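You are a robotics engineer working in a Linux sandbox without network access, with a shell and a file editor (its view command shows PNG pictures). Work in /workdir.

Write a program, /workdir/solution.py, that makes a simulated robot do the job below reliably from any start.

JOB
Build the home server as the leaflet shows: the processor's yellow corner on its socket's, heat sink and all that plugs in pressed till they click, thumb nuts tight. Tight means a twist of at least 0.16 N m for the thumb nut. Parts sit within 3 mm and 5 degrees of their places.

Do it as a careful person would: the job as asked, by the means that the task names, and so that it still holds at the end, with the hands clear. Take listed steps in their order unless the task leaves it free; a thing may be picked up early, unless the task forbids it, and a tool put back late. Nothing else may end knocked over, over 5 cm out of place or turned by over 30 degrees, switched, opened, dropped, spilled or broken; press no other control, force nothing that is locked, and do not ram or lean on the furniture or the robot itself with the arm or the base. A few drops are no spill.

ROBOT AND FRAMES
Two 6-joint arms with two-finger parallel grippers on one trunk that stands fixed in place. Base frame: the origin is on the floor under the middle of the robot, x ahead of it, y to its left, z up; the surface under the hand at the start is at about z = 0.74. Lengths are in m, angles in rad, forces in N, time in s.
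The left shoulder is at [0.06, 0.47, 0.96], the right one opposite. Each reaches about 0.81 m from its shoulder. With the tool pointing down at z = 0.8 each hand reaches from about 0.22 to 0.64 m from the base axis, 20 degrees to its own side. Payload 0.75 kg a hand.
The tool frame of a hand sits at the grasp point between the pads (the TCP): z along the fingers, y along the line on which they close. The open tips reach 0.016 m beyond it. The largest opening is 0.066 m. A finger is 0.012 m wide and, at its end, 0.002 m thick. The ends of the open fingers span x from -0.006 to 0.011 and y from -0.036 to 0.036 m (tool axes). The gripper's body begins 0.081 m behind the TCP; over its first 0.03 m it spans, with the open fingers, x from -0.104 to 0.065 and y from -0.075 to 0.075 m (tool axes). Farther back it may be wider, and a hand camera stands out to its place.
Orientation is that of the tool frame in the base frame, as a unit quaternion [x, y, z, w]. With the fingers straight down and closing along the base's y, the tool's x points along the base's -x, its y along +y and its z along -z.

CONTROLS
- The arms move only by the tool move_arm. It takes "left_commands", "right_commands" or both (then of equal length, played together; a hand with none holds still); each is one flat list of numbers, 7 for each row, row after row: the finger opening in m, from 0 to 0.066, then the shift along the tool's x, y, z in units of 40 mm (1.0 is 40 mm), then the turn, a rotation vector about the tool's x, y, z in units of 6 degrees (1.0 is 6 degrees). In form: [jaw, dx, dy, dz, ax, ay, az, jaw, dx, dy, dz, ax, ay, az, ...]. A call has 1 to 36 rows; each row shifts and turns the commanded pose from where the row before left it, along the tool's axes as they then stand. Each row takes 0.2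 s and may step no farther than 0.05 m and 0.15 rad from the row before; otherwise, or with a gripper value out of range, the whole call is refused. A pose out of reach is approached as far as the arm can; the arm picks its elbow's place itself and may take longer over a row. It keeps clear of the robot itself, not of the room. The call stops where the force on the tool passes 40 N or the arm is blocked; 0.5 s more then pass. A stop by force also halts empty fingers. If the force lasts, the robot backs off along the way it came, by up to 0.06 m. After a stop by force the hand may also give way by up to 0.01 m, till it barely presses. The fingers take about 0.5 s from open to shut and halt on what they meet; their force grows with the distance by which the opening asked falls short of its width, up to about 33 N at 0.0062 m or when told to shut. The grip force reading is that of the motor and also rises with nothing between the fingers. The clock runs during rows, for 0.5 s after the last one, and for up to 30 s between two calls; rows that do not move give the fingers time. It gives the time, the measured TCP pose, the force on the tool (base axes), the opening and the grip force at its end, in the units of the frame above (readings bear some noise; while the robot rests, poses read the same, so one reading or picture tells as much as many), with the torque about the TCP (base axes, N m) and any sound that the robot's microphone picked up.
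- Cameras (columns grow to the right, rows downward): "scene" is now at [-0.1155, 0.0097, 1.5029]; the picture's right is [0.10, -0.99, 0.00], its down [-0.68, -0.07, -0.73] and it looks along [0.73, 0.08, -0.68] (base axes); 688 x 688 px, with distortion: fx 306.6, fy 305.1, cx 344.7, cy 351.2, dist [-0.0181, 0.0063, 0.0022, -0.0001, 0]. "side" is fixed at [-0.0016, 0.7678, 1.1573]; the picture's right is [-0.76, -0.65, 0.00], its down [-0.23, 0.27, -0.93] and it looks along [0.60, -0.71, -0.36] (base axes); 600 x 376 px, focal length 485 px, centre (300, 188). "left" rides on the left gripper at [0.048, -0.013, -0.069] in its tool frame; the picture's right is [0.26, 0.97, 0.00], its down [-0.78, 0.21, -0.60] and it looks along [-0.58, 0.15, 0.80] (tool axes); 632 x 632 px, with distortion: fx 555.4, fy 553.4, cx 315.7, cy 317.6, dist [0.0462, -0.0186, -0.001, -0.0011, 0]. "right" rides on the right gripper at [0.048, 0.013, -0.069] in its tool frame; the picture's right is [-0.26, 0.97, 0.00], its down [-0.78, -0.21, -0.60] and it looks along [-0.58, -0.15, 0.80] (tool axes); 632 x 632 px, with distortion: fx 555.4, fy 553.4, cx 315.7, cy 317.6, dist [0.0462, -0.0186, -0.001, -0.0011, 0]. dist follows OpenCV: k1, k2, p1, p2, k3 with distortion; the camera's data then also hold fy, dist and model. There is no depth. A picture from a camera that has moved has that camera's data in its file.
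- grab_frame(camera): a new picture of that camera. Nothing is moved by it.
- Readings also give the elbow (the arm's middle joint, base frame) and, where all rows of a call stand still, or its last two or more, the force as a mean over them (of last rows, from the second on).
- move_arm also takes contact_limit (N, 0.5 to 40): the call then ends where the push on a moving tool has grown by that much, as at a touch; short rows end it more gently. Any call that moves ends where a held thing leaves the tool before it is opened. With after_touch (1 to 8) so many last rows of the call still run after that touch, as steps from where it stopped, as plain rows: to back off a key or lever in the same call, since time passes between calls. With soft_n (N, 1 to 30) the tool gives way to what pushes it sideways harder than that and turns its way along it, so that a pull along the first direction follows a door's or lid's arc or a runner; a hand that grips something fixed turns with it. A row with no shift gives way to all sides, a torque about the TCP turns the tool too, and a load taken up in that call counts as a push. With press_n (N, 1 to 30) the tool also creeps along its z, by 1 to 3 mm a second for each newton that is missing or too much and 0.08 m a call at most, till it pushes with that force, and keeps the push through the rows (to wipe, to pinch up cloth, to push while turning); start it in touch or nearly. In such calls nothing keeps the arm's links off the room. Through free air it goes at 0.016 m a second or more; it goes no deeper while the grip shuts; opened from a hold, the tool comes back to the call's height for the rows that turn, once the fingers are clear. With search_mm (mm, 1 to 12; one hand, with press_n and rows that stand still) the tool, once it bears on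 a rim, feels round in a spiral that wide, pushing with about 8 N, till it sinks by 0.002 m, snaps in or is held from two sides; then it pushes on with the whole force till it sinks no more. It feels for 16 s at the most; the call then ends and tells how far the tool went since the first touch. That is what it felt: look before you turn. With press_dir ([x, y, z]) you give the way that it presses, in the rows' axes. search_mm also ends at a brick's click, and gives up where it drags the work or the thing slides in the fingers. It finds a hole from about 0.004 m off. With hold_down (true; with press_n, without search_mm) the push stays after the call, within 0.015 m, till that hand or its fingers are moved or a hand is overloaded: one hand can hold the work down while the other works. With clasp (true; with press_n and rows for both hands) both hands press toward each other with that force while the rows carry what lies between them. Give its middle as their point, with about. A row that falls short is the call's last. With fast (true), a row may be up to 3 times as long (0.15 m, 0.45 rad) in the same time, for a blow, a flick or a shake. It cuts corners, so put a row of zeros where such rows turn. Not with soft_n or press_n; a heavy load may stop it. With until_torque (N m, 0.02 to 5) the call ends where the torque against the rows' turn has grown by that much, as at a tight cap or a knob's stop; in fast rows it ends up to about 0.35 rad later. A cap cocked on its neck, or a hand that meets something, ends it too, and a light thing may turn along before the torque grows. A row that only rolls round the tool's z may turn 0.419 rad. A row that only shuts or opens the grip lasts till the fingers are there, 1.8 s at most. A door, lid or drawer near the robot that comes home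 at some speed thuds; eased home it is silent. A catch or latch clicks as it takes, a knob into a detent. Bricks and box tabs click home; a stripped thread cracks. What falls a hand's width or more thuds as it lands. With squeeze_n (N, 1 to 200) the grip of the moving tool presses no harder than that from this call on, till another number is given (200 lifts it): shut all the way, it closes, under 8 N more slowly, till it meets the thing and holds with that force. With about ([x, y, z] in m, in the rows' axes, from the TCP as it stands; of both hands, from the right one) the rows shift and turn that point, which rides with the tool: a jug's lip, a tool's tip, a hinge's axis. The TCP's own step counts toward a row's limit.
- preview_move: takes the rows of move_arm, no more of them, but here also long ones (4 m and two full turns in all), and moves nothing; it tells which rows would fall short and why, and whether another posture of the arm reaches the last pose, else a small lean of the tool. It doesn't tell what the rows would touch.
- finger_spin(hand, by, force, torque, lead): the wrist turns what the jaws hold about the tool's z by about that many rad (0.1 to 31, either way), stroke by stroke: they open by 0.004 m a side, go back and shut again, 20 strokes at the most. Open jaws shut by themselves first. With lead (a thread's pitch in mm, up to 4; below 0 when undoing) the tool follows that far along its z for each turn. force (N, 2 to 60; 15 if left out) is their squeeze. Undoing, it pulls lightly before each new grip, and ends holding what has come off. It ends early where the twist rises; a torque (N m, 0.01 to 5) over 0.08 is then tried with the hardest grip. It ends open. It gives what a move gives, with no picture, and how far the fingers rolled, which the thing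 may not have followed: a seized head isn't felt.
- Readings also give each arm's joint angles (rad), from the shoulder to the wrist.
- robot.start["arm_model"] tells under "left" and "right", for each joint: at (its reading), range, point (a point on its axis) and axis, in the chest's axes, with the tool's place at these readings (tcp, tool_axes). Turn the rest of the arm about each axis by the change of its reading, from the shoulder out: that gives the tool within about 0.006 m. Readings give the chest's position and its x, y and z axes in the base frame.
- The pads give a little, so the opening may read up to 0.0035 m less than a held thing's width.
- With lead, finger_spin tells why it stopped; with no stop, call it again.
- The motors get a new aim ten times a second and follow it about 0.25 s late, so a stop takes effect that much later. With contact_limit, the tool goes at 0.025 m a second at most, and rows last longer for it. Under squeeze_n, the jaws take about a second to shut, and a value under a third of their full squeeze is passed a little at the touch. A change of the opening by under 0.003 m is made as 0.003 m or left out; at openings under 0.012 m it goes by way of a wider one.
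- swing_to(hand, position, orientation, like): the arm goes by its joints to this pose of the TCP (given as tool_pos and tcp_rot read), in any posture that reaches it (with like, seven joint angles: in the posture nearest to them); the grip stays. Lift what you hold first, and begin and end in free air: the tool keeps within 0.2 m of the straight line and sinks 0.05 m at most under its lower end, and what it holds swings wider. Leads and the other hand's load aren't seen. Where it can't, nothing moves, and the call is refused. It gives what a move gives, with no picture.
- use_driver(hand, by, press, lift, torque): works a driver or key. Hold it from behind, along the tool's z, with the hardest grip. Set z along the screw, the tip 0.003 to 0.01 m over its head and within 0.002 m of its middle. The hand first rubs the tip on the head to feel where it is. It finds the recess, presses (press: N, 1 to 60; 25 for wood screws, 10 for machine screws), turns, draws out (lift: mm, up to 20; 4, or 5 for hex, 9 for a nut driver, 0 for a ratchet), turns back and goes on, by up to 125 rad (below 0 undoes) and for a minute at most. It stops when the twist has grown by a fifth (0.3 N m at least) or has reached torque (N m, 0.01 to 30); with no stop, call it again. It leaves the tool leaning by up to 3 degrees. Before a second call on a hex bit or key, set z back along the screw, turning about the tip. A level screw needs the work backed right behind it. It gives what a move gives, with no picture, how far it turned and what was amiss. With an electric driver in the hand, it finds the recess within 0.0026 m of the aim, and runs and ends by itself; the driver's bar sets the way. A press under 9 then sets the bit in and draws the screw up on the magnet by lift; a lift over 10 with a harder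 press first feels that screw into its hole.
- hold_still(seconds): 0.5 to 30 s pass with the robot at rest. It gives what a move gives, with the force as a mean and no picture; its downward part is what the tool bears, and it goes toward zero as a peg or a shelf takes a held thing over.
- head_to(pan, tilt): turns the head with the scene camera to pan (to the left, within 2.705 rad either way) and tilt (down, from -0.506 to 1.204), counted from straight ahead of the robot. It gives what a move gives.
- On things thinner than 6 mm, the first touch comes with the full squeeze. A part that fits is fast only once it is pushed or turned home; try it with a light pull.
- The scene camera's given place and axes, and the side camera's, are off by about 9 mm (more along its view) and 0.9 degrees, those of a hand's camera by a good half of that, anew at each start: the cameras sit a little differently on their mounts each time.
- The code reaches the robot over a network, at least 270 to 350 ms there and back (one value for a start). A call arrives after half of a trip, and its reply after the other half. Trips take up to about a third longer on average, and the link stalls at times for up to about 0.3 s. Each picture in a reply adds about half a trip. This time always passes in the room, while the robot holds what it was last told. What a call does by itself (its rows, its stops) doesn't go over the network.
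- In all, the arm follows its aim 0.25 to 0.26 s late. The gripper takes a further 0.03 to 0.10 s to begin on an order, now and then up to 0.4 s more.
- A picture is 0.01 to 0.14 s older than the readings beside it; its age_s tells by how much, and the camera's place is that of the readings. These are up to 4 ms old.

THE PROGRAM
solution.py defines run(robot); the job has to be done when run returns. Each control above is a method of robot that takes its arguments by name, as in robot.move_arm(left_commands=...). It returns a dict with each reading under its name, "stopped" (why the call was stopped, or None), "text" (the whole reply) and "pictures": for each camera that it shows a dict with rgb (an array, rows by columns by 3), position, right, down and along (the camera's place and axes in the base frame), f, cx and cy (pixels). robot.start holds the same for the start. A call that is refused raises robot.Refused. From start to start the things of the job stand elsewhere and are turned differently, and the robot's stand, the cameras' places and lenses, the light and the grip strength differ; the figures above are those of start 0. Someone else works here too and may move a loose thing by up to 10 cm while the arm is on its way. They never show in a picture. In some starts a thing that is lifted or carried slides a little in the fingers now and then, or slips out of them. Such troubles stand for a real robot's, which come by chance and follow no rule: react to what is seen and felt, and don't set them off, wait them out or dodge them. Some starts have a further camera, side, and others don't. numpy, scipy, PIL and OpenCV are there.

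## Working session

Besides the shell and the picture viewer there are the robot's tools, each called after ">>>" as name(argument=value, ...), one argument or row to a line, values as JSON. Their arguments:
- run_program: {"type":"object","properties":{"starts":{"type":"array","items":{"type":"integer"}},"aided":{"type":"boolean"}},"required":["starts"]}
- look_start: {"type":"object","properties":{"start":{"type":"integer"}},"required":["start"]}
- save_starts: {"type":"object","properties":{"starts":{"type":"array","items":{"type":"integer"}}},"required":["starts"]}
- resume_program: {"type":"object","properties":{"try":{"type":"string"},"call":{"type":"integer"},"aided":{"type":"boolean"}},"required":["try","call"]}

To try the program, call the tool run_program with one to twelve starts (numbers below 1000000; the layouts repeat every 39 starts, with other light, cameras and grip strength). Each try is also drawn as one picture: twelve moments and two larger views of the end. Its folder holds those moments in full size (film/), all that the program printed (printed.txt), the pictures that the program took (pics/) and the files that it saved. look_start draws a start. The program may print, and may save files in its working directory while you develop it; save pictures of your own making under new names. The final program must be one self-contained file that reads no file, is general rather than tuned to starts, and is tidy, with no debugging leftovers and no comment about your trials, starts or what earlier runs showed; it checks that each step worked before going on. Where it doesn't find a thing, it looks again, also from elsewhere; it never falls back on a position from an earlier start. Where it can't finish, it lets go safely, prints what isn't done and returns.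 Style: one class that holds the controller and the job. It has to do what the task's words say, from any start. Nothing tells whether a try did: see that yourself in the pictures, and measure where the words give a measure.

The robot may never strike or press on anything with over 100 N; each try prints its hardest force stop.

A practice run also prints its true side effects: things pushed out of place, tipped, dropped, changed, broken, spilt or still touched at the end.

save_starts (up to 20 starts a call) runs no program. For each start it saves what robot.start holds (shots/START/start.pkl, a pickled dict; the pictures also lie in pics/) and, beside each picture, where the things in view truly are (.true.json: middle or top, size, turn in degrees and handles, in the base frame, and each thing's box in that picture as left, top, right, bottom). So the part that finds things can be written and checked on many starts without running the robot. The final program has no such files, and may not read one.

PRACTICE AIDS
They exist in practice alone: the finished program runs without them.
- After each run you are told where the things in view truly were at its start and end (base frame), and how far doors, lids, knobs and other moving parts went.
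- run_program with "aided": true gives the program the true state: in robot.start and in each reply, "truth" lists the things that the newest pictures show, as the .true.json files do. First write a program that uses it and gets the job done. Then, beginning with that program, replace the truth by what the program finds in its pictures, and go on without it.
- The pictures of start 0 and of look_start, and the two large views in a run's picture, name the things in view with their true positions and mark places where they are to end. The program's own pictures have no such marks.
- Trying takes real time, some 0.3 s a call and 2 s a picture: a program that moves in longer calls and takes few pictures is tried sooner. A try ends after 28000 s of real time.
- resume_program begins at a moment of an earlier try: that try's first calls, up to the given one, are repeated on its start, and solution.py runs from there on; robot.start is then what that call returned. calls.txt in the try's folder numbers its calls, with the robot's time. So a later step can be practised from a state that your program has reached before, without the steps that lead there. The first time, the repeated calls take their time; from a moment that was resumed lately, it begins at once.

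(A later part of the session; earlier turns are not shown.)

```bash
cd /workdir && cat src/50_class.py
```

```text
# ---------------------------------------------------------------- the controller and the job

STIFFNESS = np.array([43.0, 265.0, 227.0, 78.0, 37.0, 10.4])
SAG = np.array([0.0, -0.012, -0.006, 0.0, -0.008, 0.0])
SLACK = np.array([0.008, 0.022, 0.016, 0.004, 0.0, 0.008])
STICKY = np.array([True] * 3 + [False] * 3)
FICKLE = np.array([0.002, 0.004, 0.004])
STEADY = np.array([0.0006, 0.0008, 0.001, 0.002, 0.002, 0.002])
OPEN, NUT_OPENING = 0.066, 0.037
PINCH = np.array([0.003, 0, 0.008])
TIGHT = 0.21
PLUGS = ("heat sink", "card", "stick")
REACH = {"tube": 0.738, "cover": 0.66, "nut": 0.572}
PLAINLY = {"cover": 0.55, "tube": 0.4, "nut": 0.4, "heat sink": 0.4, "processor": 0.4}


class Trouble(Exception):
    """A step did not work out."""


class ServerBuilder:
    """Keeps a joint estimate of the arms' errors and of all the things' poses, and does the job by it."""

    def __init__(self, robot):
        self.robot = robot
        start = robot.start
        self.chain = {side: chain_of(start["arm_model"][side], np.array(start["chest position"])) for side in SIDES}
        self.angles, self.gap, self.force = {}, {}, {}
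        self.note(start)
        self.trend = {side: np.zeros(6) for side in SIDES}
        self.slack = {side: SLACK.copy() for side in SIDES}
        self.sag = {side: SAG.copy() for side in SIDES}
        self.asked = dict(self.angles)
        self.aim = {side: self.angles[side] + SAG for side in SIDES}
        self.jaw = {side: OPEN for side in SIDES}
        self.held = {side: None for side in SIDES}
        self.mounts = {side: [inv(self.tool_read(side)) @ camera_pose(start["pictures"][side])] for side in SIDES}
        names = [f"{side} {what}" for side in SIDES for what in ("joints", "play", "camera")]
        names += ["scene camera", *SHAPES]
        self.index = {name: slice(6 * k, 6 * k + 6) for k, name in enumerate(names)}
        self.cov = np.zeros((6 * len(names), 6 * len(names)))
        self.value, self.parent = {}, {}
        for side in SIDES:
            self.believe(f"{side} joints", np.zeros(6), np.eye(6) * (1.8 * DEG) ** 2)
            self.believe(f"{side} play", np.zeros(6), np.eye(6) * 0.0006 ** 2)
            self.believe(f"{side} camera", self.mounts[side][0], spread_of((5, 5, 5, 0.6, 0.6, 0.6)), side)
        self.nested, self.fitted, self.clicked, self.sought = set(), set(), set(), set()
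        self.cache, self.bound, self.home = {}, {}, {}
        self.stand = skin(STAND, 15)
        self.table_edge = None
        self.heard = ""

    # ------------------------------------------------------------ what is known

    def believe(self, name, value, doubt, parent=None):
        """Starts anew on one entry of the estimate."""
        at = self.index[name]
        self.value[name], self.parent[name] = value, parent
        self.cov[at, :] = self.cov[:, at] = 0
        self.cov[at, at] = doubt

    def loosen(self, name, doubt):
        self.cov[self.index[name], self.index[name]] += doubt

    def true_angles(self, side):
        return self.angles[side] + self.value[f"{side} joints"] + self.value[f"{side} play"]

    def tool_read(self, side):
        return forward(self.chain[side], self.angles[side])

    def where(self, name):
        """The pose of a hand, a camera or a thing in the base frame."""
        if name is None:
            return np.eye(4)
        if name in SIDES:
            return forward(self.chain[name], self.true_angles(name))
        return self.where(self.parent[name]) @ self.value[name]

    def rates(self, name):
        """How that pose twists, in its own frame, with the estimate's errors."""
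        rates = np.zeros((6, len(self.cov)))
        if name in SIDES:
            own = np.kron(np.eye(2), self.where(name)[:3, :3].T) @ jacobian(self.chain[name], self.true_angles(name))
            rates[:, self.index[f"{name} joints"]] = rates[:, self.index[f"{name} play"]] = own
        elif name is not None:
            rates = adjoint(inv(self.value[name])) @ self.rates(self.parent[name])
            rates[:, self.index[name]] += np.eye(6)
        return rates

    def relative(self, name, base):
        pose = inv(self.where(base)) @ self.where(name)
        return pose, self.rates(name) - adjoint(inv(pose)) @ self.rates(base)

    def rests_on(self, name, parent, doubt):
        """Notes that a thing, where it now is, has passed to another support."""
        pose, rates = self.relative(name, parent)
        at, shared = self.index[name], rates @ self.cov
        self.cov[at, :], self.cov[:, at] = shared, shared.T
        self.cov[at, at] = shared @ rates.T + doubt
        self.value[name], self.parent[name] = pose, parent
        self.nested.discard(name)

    def things(self):
        return [name for name in SHAPES if name in self.value]

    def model(self, name):
        """A thing's edge model, with the parts that sit in their places on it."""
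        riders = tuple((part, part in self.fitted) for part in PARTS
                       if part in self.nested and self.parent[part] == name)
        if (name, riders) not in self.cache:
            blocks = list(SHAPES[name])
            for part, fitted in riders:
                blocks += moved(SHAPES[part], PARTS[part]["seat" if fitted else "home"])
            self.cache[name, riders] = solid(blocks, 1.2 if name in PARTS else 2.5)
        return self.cache[name, riders]

    def obstacles(self, ignore=()):
        """Points on all the things that stand about."""
        clouds = [self.stand]
        for name in self.things():
            if name not in ignore and self.parent[name] not in SIDES:
                if name not in self.cache:
                    self.cache[name] = skin(SHAPES[name])
                clouds.append(carry(self.where(name), self.cache[name]))
        return np.concatenate(clouds)

    # ------------------------------------------------------------ looking

    def look(self, camera):
        pic = dict(self.robot.grab_frame(camera=camera)["pictures"][camera])
        pic["camera"] = f"{camera} camera"
        if camera == "scene":
            if pic["camera"] in self.value:
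                self.believe(pic["camera"], self.value[pic["camera"]], spread_of((2, 2, 3, 0.15, 0.15, 0.15)))
            else:
                self.believe(pic["camera"], camera_pose(pic), spread_of((7, 7, 12, 0.8, 0.8, 0.8)))
            return pic
        self.mounts[camera].append(inv(self.tool_read(camera)) @ camera_pose(pic))
        first = self.mounts[camera][0]
        mount = first @ twist(np.median([untwist(inv(first) @ later) for later in self.mounts[camera]], 0))
        self.angles[camera] = self.refined(camera, (camera_pose(pic) @ inv(mount))[:3, 3])
        blur = self.cov[self.index[pic["camera"]], self.index[pic["camera"]]][:3, :3].trace() ** 0.5
        size = 2 * int(7 + 3 * blur / MM) + 1
        pic["hidden"] = cv2.dilate(finger_mask(pic, self.value[pic["camera"]], self.gap[camera]),
                                   cv2.getStructuringElement(cv2.MORPH_ELLIPSE, (size, size)))
        return pic

    def surroundings(self, pic, name):
        """The models of all else that may hide a thing or stand behind it, with their poses in the camera."""
        camera = inv(self.where(pic["camera"]))
        others = [(self.model(thing), camera @ self.where(thing)) for thing in self.things()
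                  if thing not in (name, "clear cover") and thing not in self.nested]
        if name in self.nested:
            self.nested.remove(name)
            others = self.surroundings(pic, name)
            self.nested.add(name)
            return others
        return others + [(solid(hand_blocks(side, self.gap[side])), camera @ self.where(side))
                         for side in SIDES if pic["camera"] != f"{side} camera"]

    def match(self, pic, name, extra=0.0):
        """Fits a thing's model to a picture, starting from the estimate; extra widens the search."""
        pose, rates = self.relative(name, pic["camera"])
        doubt = rates @ self.cov @ rates.T + spread_of((0.12, 0.12, 0.12, 0.04, 0.04, 0.04)) + extra
        found = seek(pic, self.model(name), pose, doubt, self.surroundings(pic, name))
        return {**found, "name": name, "extra": extra, "doubt": doubt, "rates": rates,
                "move": untwist(inv(pose) @ found["pose"])}

    def accept(self, found):
        """Takes a fit into the estimate."""
        self.loosen(found["name"], found["extra"])
        belief = np.linalg.inv(found["doubt"])
        gain = self.cov @ found["rates"].T @ belief
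        left = np.linalg.inv(belief + found["info"])
        self.cov -= gain @ (found["doubt"] - left) @ gain.T
        self.cov = (self.cov + self.cov.T) / 2
        step = gain @ found["move"]
        for name, value in self.value.items():
            part = step[self.index[name]]
            self.value[name] = value @ twist(part) if value.ndim == 2 else value + part

    def see(self, pic, name, widths=(0.0,), least=0.4, enough=0.6):
        """Looks for a thing near where it is thought to be, ever more widely; gives the share of it found, or 0."""
        best = None
        for extra in widths:
            found = self.match(pic, name, extra)
            if found["count"] >= 9 and found["share"] >= (least if best is None else best["share"] + 0.08):
                best = found
                if found["share"] >= enough:
                    break
        if best is None:
            return 0.0
        self.accept(best)
        return best["share"]

    def hunt(self, pic, name, around, radius, least=0.4, swing=np.pi):
        """Searches a picture for a thing that stands within radius of a pose, turned by up to swing either way."""
        parent, before = self.parent[name], (self.value.get(name), self.cov.copy())
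        guesses, step = scan(pic, self.model(name), inv(self.where(pic["camera"])), around, radius,
                             min(swing, np.pi / len(turns_of(name))))
        taken = [self.where(twin)[:2, 3] for twin in self.things() if twin != name and kind_of(twin) == kind_of(name)]
        height, lean = (5, 4) if name == "clear cover" else (3, 1) if name in PARTS else (1, 0.05)
        close, best = spread_of((step / MM / 2, step / MM / 2, height, lean, lean, 2)), None
        for guess in guesses:
            if all(norm(guess[:2, 3] - place) > 0.012 for place in taken):
                self.believe(name, inv(self.where(parent)) @ guess, close, parent)
                found = self.match(pic, name)
                if found["count"] >= 12 and found["share"] >= (least if best is None else best["share"]):
                    best = {**found, "guess": self.value[name]}
        if best is None:
            self.value[name], self.cov = before
            if before[0] is None:
                del self.value[name]
            return False
        wide = spread_of((40, 40, 0, 0, 0, 15))
        self.believe(name, best["guess"], close, parent)
        self.accept({**best, "extra": wide, "doubt": best["doubt"] + wide})
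        self.nested.discard(name)
        return True

    def locate(self, pic, name, least=0.4):
        """Looks for a thing where it was and, if it is not plainly there, wherever it may have been pushed to."""
        plain = 0.38 if name == "chassis" and "clear cover" in self.fitted else 0.5
        share = self.see(pic, name, [spread_of((s, s, 0, 0, 0, s / 3)) for s in (0.5, 4)], least, plain)
        if share > plain:
            return True
        return self.hunt(pic, name, self.where(name), 0.11, max(share + 0.12, plain - 0.05), 30 * DEG) or share > 0

    # ------------------------------------------------------------ moving

    def refined(self, side, place):
        """The joint readings, which are coarse, mended to agree with the tool's place as read."""
        rates = jacobian(self.chain[side], self.angles[side])[:3]
        miss = place - self.tool_read(side)[:3, 3]
        return self.angles[side] + rates.T @ np.linalg.solve(rates @ rates.T + 0.04 ** 2 * np.eye(3), miss)

    def note(self, reply):
        for side in SIDES:
            self.angles[side] = np.array(reply[f"{side}_joint angles"])[JOINTS]
            self.angles[side] = self.refined(side, np.array(reply[f"{side}_tool_pos"]))
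            self.gap[side] = reply[f"{side}_finger_gap"]
            self.force[side] = np.array(reply[f"{side}_force"])

    def call(self, control, **arguments):
        before = dict(self.angles)
        reply = getattr(self.robot, control)(**arguments)
        self.note(reply)
        self.heard += str(reply.get("heard") or "")
        for side in SIDES:
            travel = norm(self.angles[side] - before[side])
            self.believe(f"{side} play", np.zeros(6), np.eye(6) * 0.0006 ** 2)
            self.loosen(f"{side} joints", np.eye(6) * min(travel, 1.0) * 0.0003 ** 2)
        return reply

    def solve(self, side, pose):
        """The readings at which the tool truly is at pose, or None."""
        angles = inverse(self.chain[side], pose)
        return None if angles is None else angles - self.value[f"{side} joints"]

    def play(self, aims, step=0.035, still=1, **options):
        """Leads the arms' commands through lists of joint angles, in rows of at most step (m)."""
        tracks = {side: [self.aim[side]] for side in aims}
        for stage in zip(*aims.values()):
            count = 1
            for side, aim in zip(aims, stage):
                span = tracks[side][-1] + np.linspace(0, 1, 4)[:, None] * (aim - tracks[side][-1])
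                moves = [apart(b, a) for a, b in itertools.pairwise(forward(self.chain[side], q) for q in span)]
                longest = max(max(norm(move[:3]) / step, norm(move[3:]) / min(0.125, 6 * step)) for move in moves)
                count = max(count, int(3 * longest) + 1)
            for side, aim in zip(aims, stage):
                tracks[side] += list(np.linspace(tracks[side][-1], aim, count + 1)[1:])
        rows = {}
        for side, track in tracks.items():
            track += track[-1:] * still
            poses = [forward(self.chain[side], angles) for angles in track]
            rows[side] = [np.r_[self.jaw[side], untwist(inv(a) @ b) / ([0.04] * 3 + [6 * DEG] * 3)]
                          for a, b in itertools.pairwise(poses)]
        total = len(rows[side])
        for first in range(0, total, 36):
            reply = self.call("move_arm", **options, **{f"{side}_commands": np.ravel(part[first:first + 36]).tolist()
                                                        for side, part in rows.items()})
            for side, track in tracks.items():
                self.aim[side] = track[min(first + 36, total)]
                if reply["stopped"]:
                    self.aim[side] = self.angles[side] + self.sag[side]
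            if reply["stopped"]:
                break
        return reply

    def lead(self, side, angles):
        """By how much the commands must run ahead of the joints; the shoulder rubs more as the arm reaches out."""
        reach = norm((forward(self.chain[side], angles)[:3, 3] - self.chain[side]["point"][1])[:2])
        return self.trend[side] * self.slack[side] / 2 * [1, 0.25 + reach / 0.6, 1, 1, 1, 1]

    def aims_for(self, side, postures):
        """Commands that bring the joints to these readings in turn, in spite of their friction."""
        aims, last = [], np.where(STICKY, self.angles[side], self.asked[side])
        for posture in postures:
            moving = np.abs(posture - last) > STEADY
            self.trend[side] = np.where(moving, np.sign(posture - last), self.trend[side])
            last = np.where(moving | ~STICKY, posture, last)
            aims.append(last + self.sag[side] + self.lead(side, last))
        self.asked[side] = last
        return aims

    def drive(self, postures, free=True, **options):
        """Moves the arms through lists of readings; moves that end free of any touch teach sag and friction."""
        before, trends = dict(self.angles), dict(self.trend)
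        reply = self.play({side: self.aims_for(side, path) for side, path in postures.items()}, **options)
        for side in postures if free and not reply["stopped"] else ():
            near = norm(self.asked[side] - before[side]) < 0.15
            beyond = (self.angles[side] - self.asked[side]) * self.trend[side]
            turned = near & STICKY & (trends[side] * self.trend[side] < 0)
            self.slack[side] = np.clip(self.slack[side] - 0.6 * turned * beyond, 0, 2.2 * SLACK)
            sag = self.aim[side] - self.angles[side] - self.lead(side, self.angles[side])
            self.sag[side] = self.sag[side] + np.where(STICKY, 1, 0.4 if near else 0.8) * (sag - self.sag[side])
        return reply

    def learn_friction(self, side):
        """Rocks the big joints to and fro in free air."""
        posture = self.angles[side]
        for way in (1, -1, 1, -1):
            self.drive({side: [posture - way * 0.012 * STICKY]}, still=2)

    def straight(self, side, goal, start=None):
        """The readings along a straight line to goal, or None."""
        start = self.where(side) if start is None else start
        count = int(max(norm(apart(goal, start)[:3]) / 0.012, norm(apart(goal, start)[3:]) / 0.1)) + 1
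        path = [self.solve(side, between(start, goal, k / count)) for k in range(1, count + 1)]
        return None if any(angles is None for angles in path) else path

    def glide(self, side, goal, step=0.015, **options):
        path = self.straight(side, goal)
        if path is None:
            raise Trouble(f"the {side} hand cannot reach that far")
        return self.drive({side: path}, step=step, **options)

    def posture_for(self, side, goal, point, height=1.0 * MM, lean=0.9 * DEG, caution=1.0):
        """Readings that put a point of the tool at its place in the pose goal, sparing the joints that stick."""
        scale = np.array([0.5 * MM, 0.5 * MM, height, lean, lean, 0.5 * DEG])
        tool = self.where(side)
        miss = apart(goal @ frame(point), tool @ frame(point)) / scale
        rates = adjoint(frame(-tool[:3, :3] @ point)) @ jacobian(self.chain[side], self.true_angles(side))
        rates /= scale[:, None]
        options = []
        for big in itertools.product((0, 1), repeat=3):
            used = rates * np.r_[big, 1, 1, 1]
            step = np.linalg.solve(used.T @ used + 30 * np.eye(6), used.T @ miss)
            risk = caution * FICKLE * big * np.where(step[:3] * self.trend[side][:3] > 0, 0.35, 1)
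            options.append((norm(miss - rates @ step) ** 2 + ((rates[:, :3] * risk) ** 2).sum(), step))
        return self.angles[side] + min(options, key=lambda option: option[0])[1]

    def settle(self, side, goal, point=(0, 0, 0), within=1.0 * MM, height=1.5 * MM, lean=1.3 * DEG):
        """Brings a point of the tool to its place in the pose goal, in free air."""
        for caution in (1, 1, 0.4, 0.4, 0.4):
            miss = apart(goal @ frame(point), self.where(side) @ frame(point))
            if norm(miss[:2]) < within and abs(miss[2]) < height and norm(miss[3:]) < lean:
                return
            self.drive({side: [self.posture_for(side, goal, point, height, caution=caution)]}, step=0.012, still=2)

    def strain(self, side, point, force):
        """By how much the commands must lead the joints for a point of the tool to push with this force."""
        rates = jacobian(self.chain[side], self.true_angles(side))
        return rates.T @ np.r_[force, np.cross(self.where(side)[:3, :3] @ point, force)] / STIFFNESS

    def bear(self, side, goal, point, forces, guided=False, **options):
        """Leads the tool to goal and has its point push with each force in turn, by winding up the joints."""
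        aim = self.aims_for(side, [self.posture_for(side, goal, point, *(2 * MM, 0.2 * DEG)[:2 * guided])])[0]
        aims = [aim + self.strain(side, point, force) for force in forces]
        return self.play({side: aims}, **{"step": 0.012, "still": 2, **options})

    def relax(self, side, lean=0.0):
        """Takes the load off a hand where it is, but for a lean (N) downward."""
        self.trend[side], self.asked[side] = np.zeros(6), self.angles[side]
        self.play({side: [self.angles[side] + self.sag[side] + self.strain(side, np.zeros(3), -lean * UP)]}, step=0.02)

    def set_jaw(self, side, opening, **options):
        self.jaw[side] = float(np.clip(opening, 0, OPEN))
        return self.call("move_arm", **{f"{side}_commands": [self.jaw[side], 0, 0, 0, 0, 0, 0]}, **options)

    def clearance(self, side, points, gap=None):
        """A function that gives the room round the hand and what it holds, at a pose of the tool."""
        hand = bounds(hand_blocks(side, max(self.gap[side], self.jaw[side]) if gap is None else gap))
        load = self.held[side]
        if load is None:
            return lambda pose: room_around(hand, pose, points)
        boxes, grasp = bounds(SHAPES[load]), self.value[load]
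        return lambda pose: min(room_around(hand, pose, points), room_around(boxes, pose @ grasp, points))

    def in_way_of(self, side):
        """Points on all that a hand must keep clear of: the things, the other hand and its load."""
        blocks, load = hand_blocks(other(side), max(self.gap[other(side)], 0.02)), self.held[other(side)]
        clouds = [self.obstacles(), carry(self.where(other(side)), skin(blocks, 15))]
        return np.concatenate(clouds + ([carry(self.where(load), skin(SHAPES[load]))] if load else []))

    def lifted(self, side, pose, height):
        """Readings that raise the tool from pose to height, drawing it towards its shoulder where they must."""
        inward = self.chain[side]["point"][1] - pose[:3, 3]
        inward *= [1, 1, 0] / np.hypot(*inward[:2])
        path, drawn = [], 0.0
        for rise in np.arange(height - pose[2, 3], 0, -0.015)[::-1]:
            while drawn < 0.2:
                angles = self.solve(side, shifted(pose, UP * rise + inward * drawn))
                if angles is not None:
                    path.append(angles)
                    break
                drawn += 0.002
        return path

    def lift(self, side, by, step=0.015):
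        tool = self.where(side)
        return self.drive({side: self.lifted(side, tool, tool[2, 3] + by)}, step=step)

    def route(self, side, goal, end):
        """The lowest clear way to a pose and its readings, end: how much it cuts into the margins, and its readings."""
        room, start = self.clearance(side, self.in_way_of(side)), self.where(side)
        ends = [(room(pose) - 0.003, pose) for pose in (start, goal)]
        routes = []
        for height in (0, *np.arange(min(start[2, 3], goal[2, 3]) + 0.03, TABLE_Z + 0.4, 0.03)):
            up, down = self.lifted(side, start, height), self.lifted(side, goal, height)[::-1]
            route = up + up[-1:] + down[:1] + down + [end]
            worst = 0.0
            for a, b in itertools.pairwise([self.angles[side], *route]):
                count = int(np.abs((b - a) * [1, 1, 1, 0.5, 0.5, 0.25]).max() / 0.025) + 2
                for angles in np.linspace(a, b, count)[1:]:
                    pose = forward(self.chain[side], angles + self.value[f"{side} joints"])
                    wanted = min(0.028, *(least + 0.4 * norm(apart(pose, near) * [1, 1, 0, 0.1, 0.1, 0.1])
                                          for least, near in ends))
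                    worst = max(worst, (wanted - room(pose)) / max(wanted, 0.01))
            routes.append((worst + 0.002 * len(routes), route))
            if worst < 0.1:
                break
        return min(routes, key=lambda option: option[0])

    def travel(self, side, goal, end=None, detour=True):
        """Takes the tool to a pose (or its readings, end) in free air, over or round whatever stands in between."""
        end = self.solve(side, goal) if end is None else end
        if end is None:
            raise Trouble(f"the {side} hand cannot reach that far")
        if np.abs(end - self.angles[side]).max() < 0.02 and abs(self.gap[side] - self.jaw[side]) < 0.003:
            return
        risk, route = self.route(side, goal, end)
        if risk > 0.5 and detour:
            self.park(side)
            risk, route = self.route(side, goal, end)
        if risk > 0.85:
            raise Trouble(f"the {side} hand has no clear way")
        last = route[-2] if len(route) > 1 else self.angles[side]
        route.insert(-1, end + (last - end) * min(1, 0.03 / max(norm(last - end), 1e-6)))
        if self.drive({side: route}, step=0.025 if self.held[side] else 0.04, still=2)["stopped"]:
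            raise Trouble(f"the {side} hand was stopped on its way")

    def park(self, side, aside=0.36):
        self.travel(side, frame((0.36, aside if side == "left" else -aside, TABLE_Z + 0.31), DOWN), detour=False)

    def view_of(self, side, target, distance, heading, tilt):
        """The tool's pose at which its camera has target in the clear upper part of its picture."""
        axes = rot("z", heading) @ rot("y", -tilt) @ DOWN
        eye = self.value[f"{side} camera"]
        return frame(target - axes @ carry(eye, np.array([0, -0.28, 0.96]) * distance), axes)

    def vantage(self, side, target, distance, heading=None, tilt=0.0):
        """Takes a hand to where its camera sees target, as nearly from the asked direction as it can."""
        away = target - self.chain[side]["point"][1]
        heading = np.arctan2(away[1], away[0]) if heading is None else heading
        room = self.clearance(side, self.in_way_of(side), None if self.held[side] else OPEN)
        ways = itertools.product(np.arange(-180, 180, 15) * DEG, np.arange(-10, 51, 10) * DEG, (1, 1.2, 1.45))
        for turn, lean, farther in sorted(ways, key=lambda w: abs(w[0]) + 2 * abs(w[1] - tilt) + 2 * w[2]):
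            pose = self.view_of(side, target, distance * farther, heading + turn, lean)
            angles = self.solve(side, pose)
            if angles is not None and ease_of(self.chain[side], angles) > 0.15 and room(pose) >= 0.03:
                if not self.held[side] and room(self.where(side)) > 0.01:
                    self.jaw[side] = OPEN
                self.travel(side, pose)
                return True
        return False
```

```bash
cd /workdir && cat src/55_stage.py src/60_parts.py
```

```text
    # ------------------------------------------------------------ finding the things

    def overview(self):
        """Finds the chassis and the two trays beside it in a picture from the head; gives that picture."""
        for attempt, (pan, tilt) in enumerate(((0, 0), (0, 0.85), (0.2, 0.7), (-0.2, 0.95))):
            for side in SIDES:
                self.park(side, 0.36 + 0.05 * attempt)
            if attempt:
                self.call("head_to", pan=pan, tilt=tilt)
            for name in ("scene camera", "chassis", *TRAYS):
                self.value.pop(name, None)
                self.parent[name] = None
            pic = self.look("scene")
            if self.hunt(pic, "chassis", lying(0.47, 0, 0), 0.22) and all(
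                    self.hunt(pic, tray, lying(0.47, self.where("chassis")[1, 3] + aside, 0), 0.2)
                    for tray, aside in zip(TRAYS, (0.28, -0.28))):
                return pic
        raise Trouble("the chassis and its trays are not in sight")

    def near_edge(self, pic):
        """Where the bright table top begins in front of the robot."""
        ahead, aside = np.arange(0.15, 0.5, 0.002), np.arange(-0.4, 0.4, 0.01)
        points = np.stack(np.broadcast_arrays(ahead[:, None], aside, TABLE_Z), -1)
        uv = pixels(pic, carry(inv(self.where(pic["camera"])), points)).astype(np.float32)
        blue = np.percentile(cv2.remap(smooth(pic, 1.0), uv, None, cv2.INTER_LINEAR)[..., 2], 70, axis=1)
        return ahead[np.argmax(blue > 0.75 * blue.max())]

    def survey(self):
        """Finds the things and the table's edge, and lets each hand learn its errors by looking at them."""
        self.parent.update({name: part["on"] for name, part in PARTS.items()})
        self.nested = set(PARTS) - {"clear cover"}
        pic = self.overview()
        for name, part in PARTS.items():
            self.believe(name, spot(part["home"]), spread_of((0.4, 0.4, 0.2, 0.2, 0.2, 0.4)), part["on"])
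        for side, tray, inward in zip(SIDES, TRAYS, (-DEG, DEG)):
            for distance, heading, tilt in ((0.34, 20, 0), (0.25, -80, 0), (0.25, 110, 0), (0.25, 30, 35)):
                if self.vantage(side, self.where(tray)[:3, 3] + 0.03 * UP, distance, heading * inward, tilt * DEG):
                    self.locate(self.look(side), tray)
            self.find(side, "chassis")
            self.learn_friction(side)
            self.park(side)
        self.find("right", "clear cover")
        self.table_edge = self.near_edge(pic)
        self.home = {name: self.where(name) for name in ("chassis", *TRAYS)}

    def find(self, side, name):
        """Looks for a thing from above, and from other sides if need be, till it is found."""
        place, support = self.where(name)[:3, 3], self.parent[name]
        outward = place - self.chain[side]["point"][1]
        distance = {"chassis": 0.33, "cover": 0.38}.get(kind_of(name), 0.27)
        doubts = [spread_of((s, s, 0, 0, 0, s / 2)) for s in (0.5, 6)]
        for turn, tilt in ((0, 0), (60, 10), (-60, 10)):
            if self.vantage(side, place + 0.02 * UP, distance, np.arctan2(*outward[1::-1]) + turn * DEG, tilt * DEG):
                pic = self.look(side)
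                if support:
                    self.locate(pic, support, 0.3)
                share = self.see(pic, name, doubts)
                if share > 0.65 or self.hunt(pic, name, self.where(name), 0.12, max(share + 0.1, 0.45)) or share:
                    if name == "clear cover" and share <= 0.65:
                        self.see(pic, name, (0.0, spread_of((2, 2, 6, 5, 5, 1))), enough=1)
                    return
        raise Trouble(f"the {name} is not to be found")

    # ------------------------------------------------------------ sliding the chassis and the trays

    def holds_on(self, side, name, path, opening):
        """The ways for a hand to hold a thing: how many poses of its path each can follow, a merit, and the grip."""
        riders = [part for part in PARTS if self.parent[part] == name]
        room, passing = (self.clearance(side, points[points[:, 2] > TABLE_Z + 0.015], opening)
                         for points in (self.obstacles(), self.obstacles(ignore=[name, *riders])))
        options = []
        for grip, cost in handles_of(name):
            eases = []
            for pose in path:
                angles = self.solve(side, pose @ grip)
                if angles is None or ease_of(self.chain[side], angles) < 0.15:
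                    break
                eases.append(ease_of(self.chain[side], angles))
            approach = [path[0] @ grip @ frame((0, 0, -back)) for back in (0, 0.025, 0.05)]
            merit = self.merit(side, approach, room) if eases else 0
            if merit > 0:
                count = next((k for k in range(len(eases)) if passing(path[k] @ grip) < 0.004), len(eases))
                options.append((count, merit + min(eases) - cost, grip))
        return options

    def choose_holds(self, sides, name, path, opening):
        """Grips for one hand, or for two that keep apart, and how many poses of the path they can follow."""
        hand = hand_blocks("left", opening)
        boxes, points = bounds(hand), skin(hand, 15)
        teams = itertools.product(*(self.holds_on(side, name, path, opening) for side in sides))
        for team in sorted(teams, key=lambda team: (-min(hold[0] for hold in team), -sum(hold[1] for hold in team))):
            count, grips = min(hold[0] for hold in team), [hold[2] for hold in team]
            if count < min(3, len(path)):
                break
            spans = [(pose @ grips[0] - pose @ grips[-1])[1, 3] for pose in path[:count]]
            left, right = path[0] @ grips[0], path[0] @ grips[-1]
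            if len(sides) == 1 or (min(spans) > 0.1 and room_around(boxes, left, carry(right, points)) >= 0.03):
                return count, dict(zip(sides, grips))
        raise Trouble(f"the {name} cannot be taken hold of")

    def haul(self, sides, path):
        """Leads what the hands hold along a path, learning on the way how hard each must pull; ends at a snag."""
        grips = {side: inv(path[0]) @ self.where(side) for side in sides}
        pulls = {side: np.zeros(3) for side in sides}
        for k, pose in enumerate(path[1:] + path[-1:] * 4, 2):
            postures = {side: self.solve(side, pose @ grips[side]) for side in sides}
            if any(angles is None for angles in postures.values()):
                return
            aims = {side: [self.aims_for(side, [postures[side]])[0] + self.strain(side, PINCH, pulls[side])]
                    for side in sides}
            if self.play(aims, step=0.007, still=0)["stopped"] or min(self.gap[side] for side in sides) < 0.001:
                return
            misses = {side: (carry(pose @ grips[side], PINCH) - carry(self.where(side), PINCH))[:2] for side in sides}
            worst = max(norm(miss) for miss in misses.values())
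            if (k >= len(path) and worst < 0.004) or worst > 0.032:
                return
            for side, miss in misses.items():
                give = jacobian(self.chain[side], self.true_angles(side))[:2]
                more = 0.8 * np.linalg.solve(give / STIFFNESS @ give.T, miss)
                pull = pulls[side][:2] + more * min(1, 6 / max(norm(more), 1))
                pulls[side][:2] = pull * min(1, 20 / max(norm(pull), 1))

    def footing(self, sides):
        """A level frame that goes along with what these hands hold."""
        tools = [self.where(side) for side in sides]
        points = np.array([carry(tool, PINCH) for tool in tools])
        across = points[0] - points[1] if len(sides) == 2 else tools[0][:3, 1]
        return lying(*points.mean(0)[:2], np.arctan2(across[1], across[0]))

    def shove(self, name, *goals):
        """Slides the chassis with both hands, or a tray with one, by way of these poses."""
        sides = SIDES if name == "chassis" else (SIDES[TRAYS.index(name)],)
        path = [self.where(name)]
        for start, goal in itertools.pairwise((path[0], *goals)):
            span = apart(goal, start)
            count = int((norm(span[:2]) + 0.13 * abs(span[5])) / 0.018) + 1
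            path += [between(start, goal, k / count) for k in range(1, count + 1)]
        opening = 0.032 if name == "chassis" else 0.014
        for side in SIDES:
            self.park(side)
        count, grips = self.choose_holds(sides, name, path, opening)
        for side in sides:
            self.reach_for(side, name, grips[side], opening)
        for side in sides:
            self.set_jaw(side, 0)
        before = inv(self.footing(sides)) @ self.where(name)
        self.haul(sides, path[:count])
        for side in sides:
            self.relax(side)
        self.value[name] = self.footing(sides) @ before
        self.loosen(name, spread_of((3, 3, 0, 0, 0, 1.5)))
        for side in sides:
            self.set_jaw(side, opening)
            self.back_off(side)
        for side in sides[::-1]:
            self.park(side)
        self.locate(self.look("scene"), name, 0.3)

    def slide(self, name, goal, within, turn=np.pi):
        """Shoves a thing till it is within this distance and turn of goal."""
        for _ in range(5):
            miss = apart(goal, self.where(name))
            if norm(miss[:2]) < within and abs(miss[5]) < turn:
                return
            self.shove(name, goal)
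        raise Trouble(f"the {name} does not slide into place")

    def make_room(self, low, high):
        """Slides the trays outward till the table is clear from y = low to y = high."""
        for name, sign, limit in zip(TRAYS, (1, -1), (high, low)):
            for _ in range(3):
                tray = self.where(name)
                need = sign * (limit - inner_rim(tray, sign))
                if need < 0.006:
                    break
                way = [shifted(tray, (0, sign * (need + 0.006), 0))]
                if name == "cover tray":
                    self.straighten_cover()
                    if self.home[name][1, 3] - way[0][1, 3] > 0.02:
                        # Out at the table's end the tray only passes along the front, clear of what stands behind.
                        nearer = (min(0, self.table_edge + 0.1 - tray[0, 3]), 0, 0)
                        way = [shifted(tray, nearer), shifted(way[0], nearer)]
                self.shove(name, *way)

    def straighten_cover(self):
        """Lays a cover that hangs over its tray's rim back in the middle."""
        name, home = "clear cover", spot(PARTS["clear cover"]["home"])
        off = untwist(inv(home) @ self.value[name])
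        if self.parent[name] == "cover tray" and norm(off[:2]) + 0.1 * abs(wrap(off[5], np.pi)) > 0.018:
            self.park("left")
            self.fetch("right", name, "cover tray", home)
            self.set_down("right", name)

    def spare_reach(self, name, chassis):
        """How much farther off a part's seat could be for its hand, with the chassis at this pose."""
        kind = kind_of(name)
        place = carry(chassis, np.array(PARTS[name]["seat"]) * MM * (kind in REACH))
        return REACH.get(kind, 0.556) - norm((place - self.chain[hand_for(name)]["point"][1])[:2])

    def work_place(self, names, ahead, margin):
        """The pose for the chassis at which the first of these parts, and most after it, are in reach."""
        def worth(place):
            spares = [self.spare_reach(name, place) for name in names]
            served = len(list(itertools.takewhile(lambda spare: spare >= margin, spares)))
            return served, min(spares[0], margin), -abs(place[1, 3] - self.home["chassis"][1, 3])

        height = self.where("chassis")[2, 3]
        return max((lying(ahead, y, -np.pi / 2, height) for y in np.arange(-0.1, 0.14, 0.003)), key=worth)

    def turn_chassis(self, work):
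        """Turns the chassis round, well back from the table's edge and clear of the trays."""
        aside = max(inner_rim(self.where("cover tray"), -1) + 0.158, work[1, 3] - 0.035)
        pivot = (max(0.4, self.table_edge + 0.15), aside, work[2, 3])
        self.make_room(min(work[1, 3] - 0.124, aside - 0.158), max(work[1, 3] + 0.124, aside + 0.158))
        self.slide("chassis", frame(pivot, self.where("chassis")[:3, :3]), 0.012)
        self.slide("chassis", frame(pivot, work[:3, :3]), 0.03, 15 * DEG)

    def stage(self, names):
        """Stands the chassis square on the table where the first of these parts is in reach."""
        ahead = max(0.365, self.table_edge + 0.1)
        for attempt in range(6):
            chassis = self.where("chassis")
            askew, beyond = abs(wrap(yaw_of(chassis) + np.pi / 2)), chassis[0, 3] - ahead
            if askew < 7 * DEG and -0.015 < beyond < 0.025 and self.spare_reach(names[0], chassis) > 0:
                return
            work = self.work_place(names, ahead, 0.008 + 0.003 * attempt)
            if askew > 22 * DEG:
                self.turn_chassis(work)
            self.make_room(work[1, 3] - 0.124, work[1, 3] + 0.124)
            self.shove("chassis", work)
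        raise Trouble("the chassis does not slide into place")

    def tidy_up(self):
        """Slides the trays back to where they stood, with the server between them."""
        astray = [name for name in TRAYS if norm(apart(self.home[name], self.where(name))[:2]) > 0.03]
        rims = [inner_rim(self.home[name], sign) for name, sign in zip(TRAYS, (1, -1))]
        chassis = self.where("chassis")
        if astray and not rims[1] + 0.11 < chassis[1, 3] < rims[0] - 0.11:
            self.slide("chassis", shifted(chassis, (0, np.mean(rims) - chassis[1, 3], 0)), 0.02)
        for name, sign, rim in zip(TRAYS, (1, -1), rims):
            if name in astray:
                short = max(0, sign * (self.where("chassis")[1, 3] - rim) + 0.124)
                goal, tray = shifted(self.home[name], (0, sign * short, 0)), self.where(name)
                self.shove(name, shifted(goal, (tray[0, 3] - goal[0, 3], 0, 0)), goal)
                self.slide(name, goal, 0.018, 15 * DEG)

    # ------------------------------------------------------------ taking a part

    def merit(self, side, poses, room):
        """How well the tool can pass through these poses; below 0 if it cannot."""
        postures = [self.solve(side, pose) for pose in poses]
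        if any(angles is None for angles in postures):
            return -9.0
        ease = min(ease_of(self.chain[side], angles) for angles in postures)
        twisted = max(0.1 * abs(angles[3]) + 0.02 * abs(angles[5]) for angles in postures)
        space = min(room(pose) for pose in poses)
        return min(ease, 0.7) - twisted + min(space, 0.012) / 0.012 if space > 0.002 else space / 0.004 - 1.5

    def choose_grip(self, side, name, place):
        """The best grip for taking a part to place: its merit, the grip, its width, and the place, turned to suit."""
        kind, entry = kind_of(name), PARTS[name]["entry"] * MM
        points = self.obstacles(ignore=(name,))
        if kind == "processor":
            points = points[points[:, 2] > TABLE_Z + 0.027]
        rises = (0.04 * (kind == "tube"), entry / 2, entry + 0.012)
        start, options = self.where(name), []
        for grip, width, cost in grips_of(name, name in self.nested):
            room = self.clearance(side, points, width + 0.009)
            taking = [(self.merit(side, (pose, raised(pose, 0.03), pose @ frame((0, 0, -0.04))), room), turn)
                      for turn in turns_of(name) for pose in [start @ turn @ grip]]
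            putting = [(self.merit(side, [raised(place @ turn @ grip, rise) for rise in rises], room), turn)
                       for turn in turns_of(name)]
            (take, first), (put, second) = (max(ways, key=lambda way: way[0]) for ways in (taking, putting))
            options.append((min(take, put) + 0.2 * max(take, put) - cost, min(take, put),
                            first @ grip, width, place @ second @ inv(first)))
        return max(options, key=lambda option: option[0])[1:]

    def reach_for(self, side, name, grip, opening):
        """Takes the open fingers round a thing, after a last look at it from just short of there."""
        kind = kind_of(name)
        standoffs = [self.where(name) @ grip @ frame((0, 0, -back)) for back in (0.06, 0.05, 0.04)]
        self.jaw[side] = opening
        self.travel(side, next((pose for pose in standoffs if self.solve(side, pose) is not None), standoffs[-1]))
        pic = self.look(side)
        shares = [self.see(pic, self.parent[name] or name, [spread_of((1.5, 1.5, 0, 0, 0, 0.4))], 0.35)]
        if name in PARTS:
            shares.append(self.see(pic, name, [spread_of((s, s, 0, 0, 0, s)) for s in (0.3, 3)]))
        if shares[-1] < PLAINLY.get(kind, 0) and name not in self.sought:
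            raise Trouble(f"the {name} is not where it was")
        goal = self.where(name) @ grip
        self.settle(side, goal @ frame((0, 0, -0.032)), within=2 * MM, height=4 * MM)
        fine = kind in (*TRAYS, "processor", "nut")
        self.glide(side, raised(goal, fine * 0.003))
        self.settle(side, goal, within=1.5 * MM, height=0.7 * MM if fine else 2 * MM)
        if norm(apart(goal, self.where(side))[:3]) > 0.006:
            raise Trouble(f"the fingers do not get round the {name}")

    def back_off(self, side, by=0.05):
        """Draws the open fingers straight back."""
        tool = self.where(side)
        path = self.straight(side, tool @ frame((0, 0, -by))) or self.lifted(side, tool, tool[2, 3] + by)
        self.drive({side: path}, step=0.015)

    def play_in_hand(self, name, sigmas):
        to_part = adjoint(inv(self.value[name]))
        return to_part @ spread_of(sigmas) @ to_part.T

    def fetch(self, side, name, support, place):
        """Takes hold of a part with a grip that also suits the place on a support that it is bound for."""
        merit, grip, width, goal = self.choose_grip(side, name, self.where(support) @ place)
        if merit < -2.2:
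            raise Trouble(f"the {side} hand has no good grip on the {name}")
        self.bound[name] = support, inv(self.where(support)) @ goal
        self.reach_for(side, name, grip, width + 0.012)
        self.set_jaw(side, 0)
        if not abs(self.gap[side] - width) < 0.0024:
            self.set_jaw(side, width + 0.012)
            raise Trouble(f"the fingers missed the {name}")
        # The pads centre and square the part, but leave it free to slide between them.
        error = untwist(inv(self.where(side)) @ self.where(name) @ grip) * [1, 0, 1, 0, 1, 0]
        self.believe(name, twist(error) @ inv(grip), 0, side)
        self.loosen(name, self.play_in_hand(name, (0.7, 0.3, 0.7, 0.4, 0.6, 0.6)))
        self.nested.discard(name)
        self.held[side] = name
        if not self.entered(name):
            self.lift(side, 0.028, step=0.008)
            self.check_hold(side)

    def check_hold(self, side):
        name = self.held[side]
        if self.gap[side] < max(min(PARTS[name]["size"][:2]) * MM * (kind_of(name) != "cover") - 0.005, 0.0015):
            raise Trouble(f"the {name} has slipped out of the fingers")

    # ------------------------------------------------------------ putting it in its place

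    def goal_of(self, name):
        support, place = self.bound[name]
        return self.where(support) @ place

    def tool_for(self, name, rise):
        """The tool's pose that has the held part this high over its goal."""
        return raised(self.goal_of(name), rise) @ inv(self.value[name])

    def rise_of(self, name):
        return self.where(name)[2, 3] - self.goal_of(name)[2, 3]

    def overhang(self, name):
        """How far the fingertips reach below a held part."""
        return 0.017 - self.value[name][2, 3]

    def entered(self, name):
        """Whether a part has got into its guides or onto its post."""
        off = carry(inv(self.where("chassis") @ spot(PARTS[name]["seat"])), self.where(name)[:3, 3])
        return norm(off[:2]) < 0.004 and off[2] < PARTS[name]["entry"] * MM - 0.002

    def watch(self, side, name, turn=0):
        """Takes the idle hand to where its camera sees, from the side, how a part goes in."""
        kind, inward = kind_of(name), -1 if side == "left" else 1
        if kind in REACH:
            distance, heading, tilt = {"tube": (0.3, 50, 25), "cover": (0.36, 60, 20), "nut": (0.32, 90, 40)}[kind]
            target = carry(self.where("chassis"), np.array([*PARTS[name]["seat"][:2], 125]) * MM)
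        else:
            distance, heading, tilt = 0.42, 90, 30
            target = self.where("chassis")[:3, 3] + 0.06 * UP
        if not self.vantage(side, target, distance, inward * (heading + turn) * DEG, tilt * DEG):
            raise Trouble(f"the {side} hand finds no place to watch from")

    def hover(self, name):
        """The tool's pose from which a held part is lined up; a nut must not hide its post."""
        return self.tool_for(name, PARTS[name]["entry"] * MM + (0.03 if kind_of(name) == "nut" else 0.014))

    def carry_over(self, side, name):
        """Brings a held part to just over its seat, with the other hand watching."""
        if kind_of(name) in REACH:
            self.travel(side, self.hover(name))
            self.watch(other(side), name, 75 * (kind_of(name) == "tube"))
        else:
            over = self.lifted(side, self.hover(name), self.tool_for(name, 0.145)[2, 3])[-1]
            self.travel(side, forward(self.chain[side], over + self.value[f"{side} joints"]), over)
        self.check_hold(side)
        if not self.locate(self.look(other(side)), "chassis", 0.3):
            raise Trouble("the chassis is not where it was")
        if norm(apart(self.hover(name), self.where(side))[:3]) > 0.02:
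            self.travel(side, self.hover(name))

    def sight(self, side, name):
        """Finds out by eye how a held part lies in the fingers, and where its seat is."""
        kind = kind_of(name)
        eye = other(side) if kind in ("card", "tube", "cover") else side
        self.check_hold(side)
        slides = [self.play_in_hand(name, (s, 0.05, s, 0.05, s, 0.05)) for s in (0.2, 3)]
        for camera in (eye,) if kind == "tube" else dict.fromkeys((side, eye)):
            pic = self.look(camera)
            self.see(pic, "chassis", least=0.33)
            if camera == eye and not self.see(pic, name, slides, enough=1):
                self.see(pic, name, [self.play_in_hand(name, (7, 0.1, 7, 0.1, 8, 0.1))], 0.5)

    def line_up(self, side, name):
        """Puts a held part just over its seat; a tube's end is looked at from two sides."""
        for turn, rise, within in ((75, 0.006, 1.5 * MM), (0, 0.003, 0.7 * MM)):
            if kind_of(name) == "tube":
                self.watch(other(side), name, turn)
            self.sight(side, name)
            rise += max(PARTS[name]["entry"] * MM, self.overhang(name))
            self.settle(side, self.tool_for(name, rise), self.value[name][:3, 3], within, 2 * MM)

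    def push(self, side, name, force, wiggle=0.0, by=0.002):
        """Pushes a held part down its way, with a circling side force of wiggle (N) to free it."""
        forces = [np.array([wiggle * np.cos(a), wiggle * np.sin(a), -force]) for a in np.arange(9) * np.pi / 2]
        self.bear(side, self.tool_for(name, self.rise_of(name) - by), self.value[name][:3, 3],
                  (forces if wiggle else []) + [-force * UP], guided=kind_of(name) not in ("tube", "nut"))

    def enter(self, side, name):
        """Lines a held part up and feels it into its guides or onto its post."""
        kind, entry = kind_of(name), PARTS[name]["entry"] * MM
        for _ in range(4):
            self.line_up(side, name)
            inside = max(entry - 0.003, 0.002, self.overhang(name) + 0.002) + 0.0015 * (kind == "nut")
            self.bear(side, self.tool_for(name, max(entry - 0.004, self.overhang(name))), self.value[name][:3, 3],
                      [0 * UP], step=0.004)
            # A tube would swivel in the fingers if it were rubbed about on its post.
            for wiggle in (0,) if kind == "tube" else (0, 2):
                if self.rise_of(name) > inside:
                    self.push(side, name, 4, wiggle)
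            if kind == "tube" and self.rise_of(name) <= inside:
                self.glide(side, self.tool_for(name, entry - 0.015), step=0.008, free=False)
                self.sight(side, name)
            aside = norm(apart(self.goal_of(name), self.where(name))[:2])
            if self.rise_of(name) <= inside and aside < (0.0012 if self.overhang(name) > 0.002 else 0.004):
                return
            self.relax(side)
            self.lift(side, apart(self.hover(name), self.where(side))[2], step=0.008)
            self.loosen(name, self.play_in_hand(name, (1, 0.3, 1, 0.5, 1.5, 0.5)))
        raise Trouble(f"the {name} does not go in")

    def press_home(self, side, name):
        """Pushes a held part straight down, ever harder till it clicks, and then once more."""
        for _ in range(4):
            if self.rise_of(name) > 0.009:
                self.push(side, name, 3, by=min(self.rise_of(name) - 0.004, 0.015))
        for force, wiggle in ((10, 0), (18, 0), (25, 0), (25, 3), (31, 0)):
            self.push(side, name, force, wiggle)
            if self.has_clicked():
                self.push(side, name, min(force + 5, 31))
                return

    def has_clicked(self):
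        """Whether a click has been heard, and no pop of a catch letting go since."""
        return self.heard.rfind("snap") > self.heard.rfind("pop")

    def run_down(self, side, name):
        """Leads a held tube down its post as far as there is room for the hand."""
        hand, points = bounds(hand_blocks(side, self.gap[side] + 0.009)), self.in_way_of(side)
        rise = 0.05
        while rise > 0.006 and self.solve(side, self.tool_for(name, rise - 0.005)) is not None and room_around(
                hand, self.tool_for(name, rise - 0.005), points) > 0.005:
            rise -= 0.005
        self.glide(side, self.tool_for(name, rise), step=0.01, free=False)

    def let_go(self, side, name):
        """Opens the fingers round a part that has got to its goal."""
        self.relax(side, 6 * self.has_clicked())
        self.set_jaw(side, self.gap[side] + 0.009)
        support, place = self.bound[name]
        rise = 0 if kind_of(name) in ("tube", "processor") else max(0.0, self.rise_of(name))
        self.held[side] = None
        self.believe(name, raised(place, rise), spread_of((1, 1, 2, 1, 1, 1)), support)

    def set_down(self, side, name):
        """Stands a held part on the flat place that it is bound for."""
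        self.travel(side, self.tool_for(name, 0.018))
        self.check_hold(side)
        pic = self.look(side)
        self.see(pic, self.bound[name][0], least=0.33)
        self.see(pic, name, [self.play_in_hand(name, (s, 0.05, s, 0.05, s, 0.05)) for s in (0.2, 3)])
        self.settle(side, self.tool_for(name, 0.006), self.value[name][:3, 3], 2 * MM, 2.5 * MM)
        self.push(side, name, 2, by=self.rise_of(name))
        self.let_go(side, name)
        self.believe(name, self.bound[name][1], spread_of((2, 2, 0.5, 0.3, 0.3, 2)), self.bound[name][0])
        self.lift(side, 0.035)

    def sits(self, camera, name):
        """Looks whether a part is in its seat."""
        pic = self.look(camera)
        self.see(pic, "chassis", least=0.33)
        seen = self.see(pic, name, (0.0, spread_of((2, 2, 3, 3, 3, 3))), 0.33)
        off = untwist(inv(self.goal_of(name)) @ self.where(name))
        if name == "processor":
            return seen > 0 and np.abs(off[:3]).max() < 0.0017 and norm(off[3:5]) < 1.5 * DEG
        return seen > 0 and norm(off[:3]) < 0.0027 and norm(off[3:5]) < 4.5 * DEG
```

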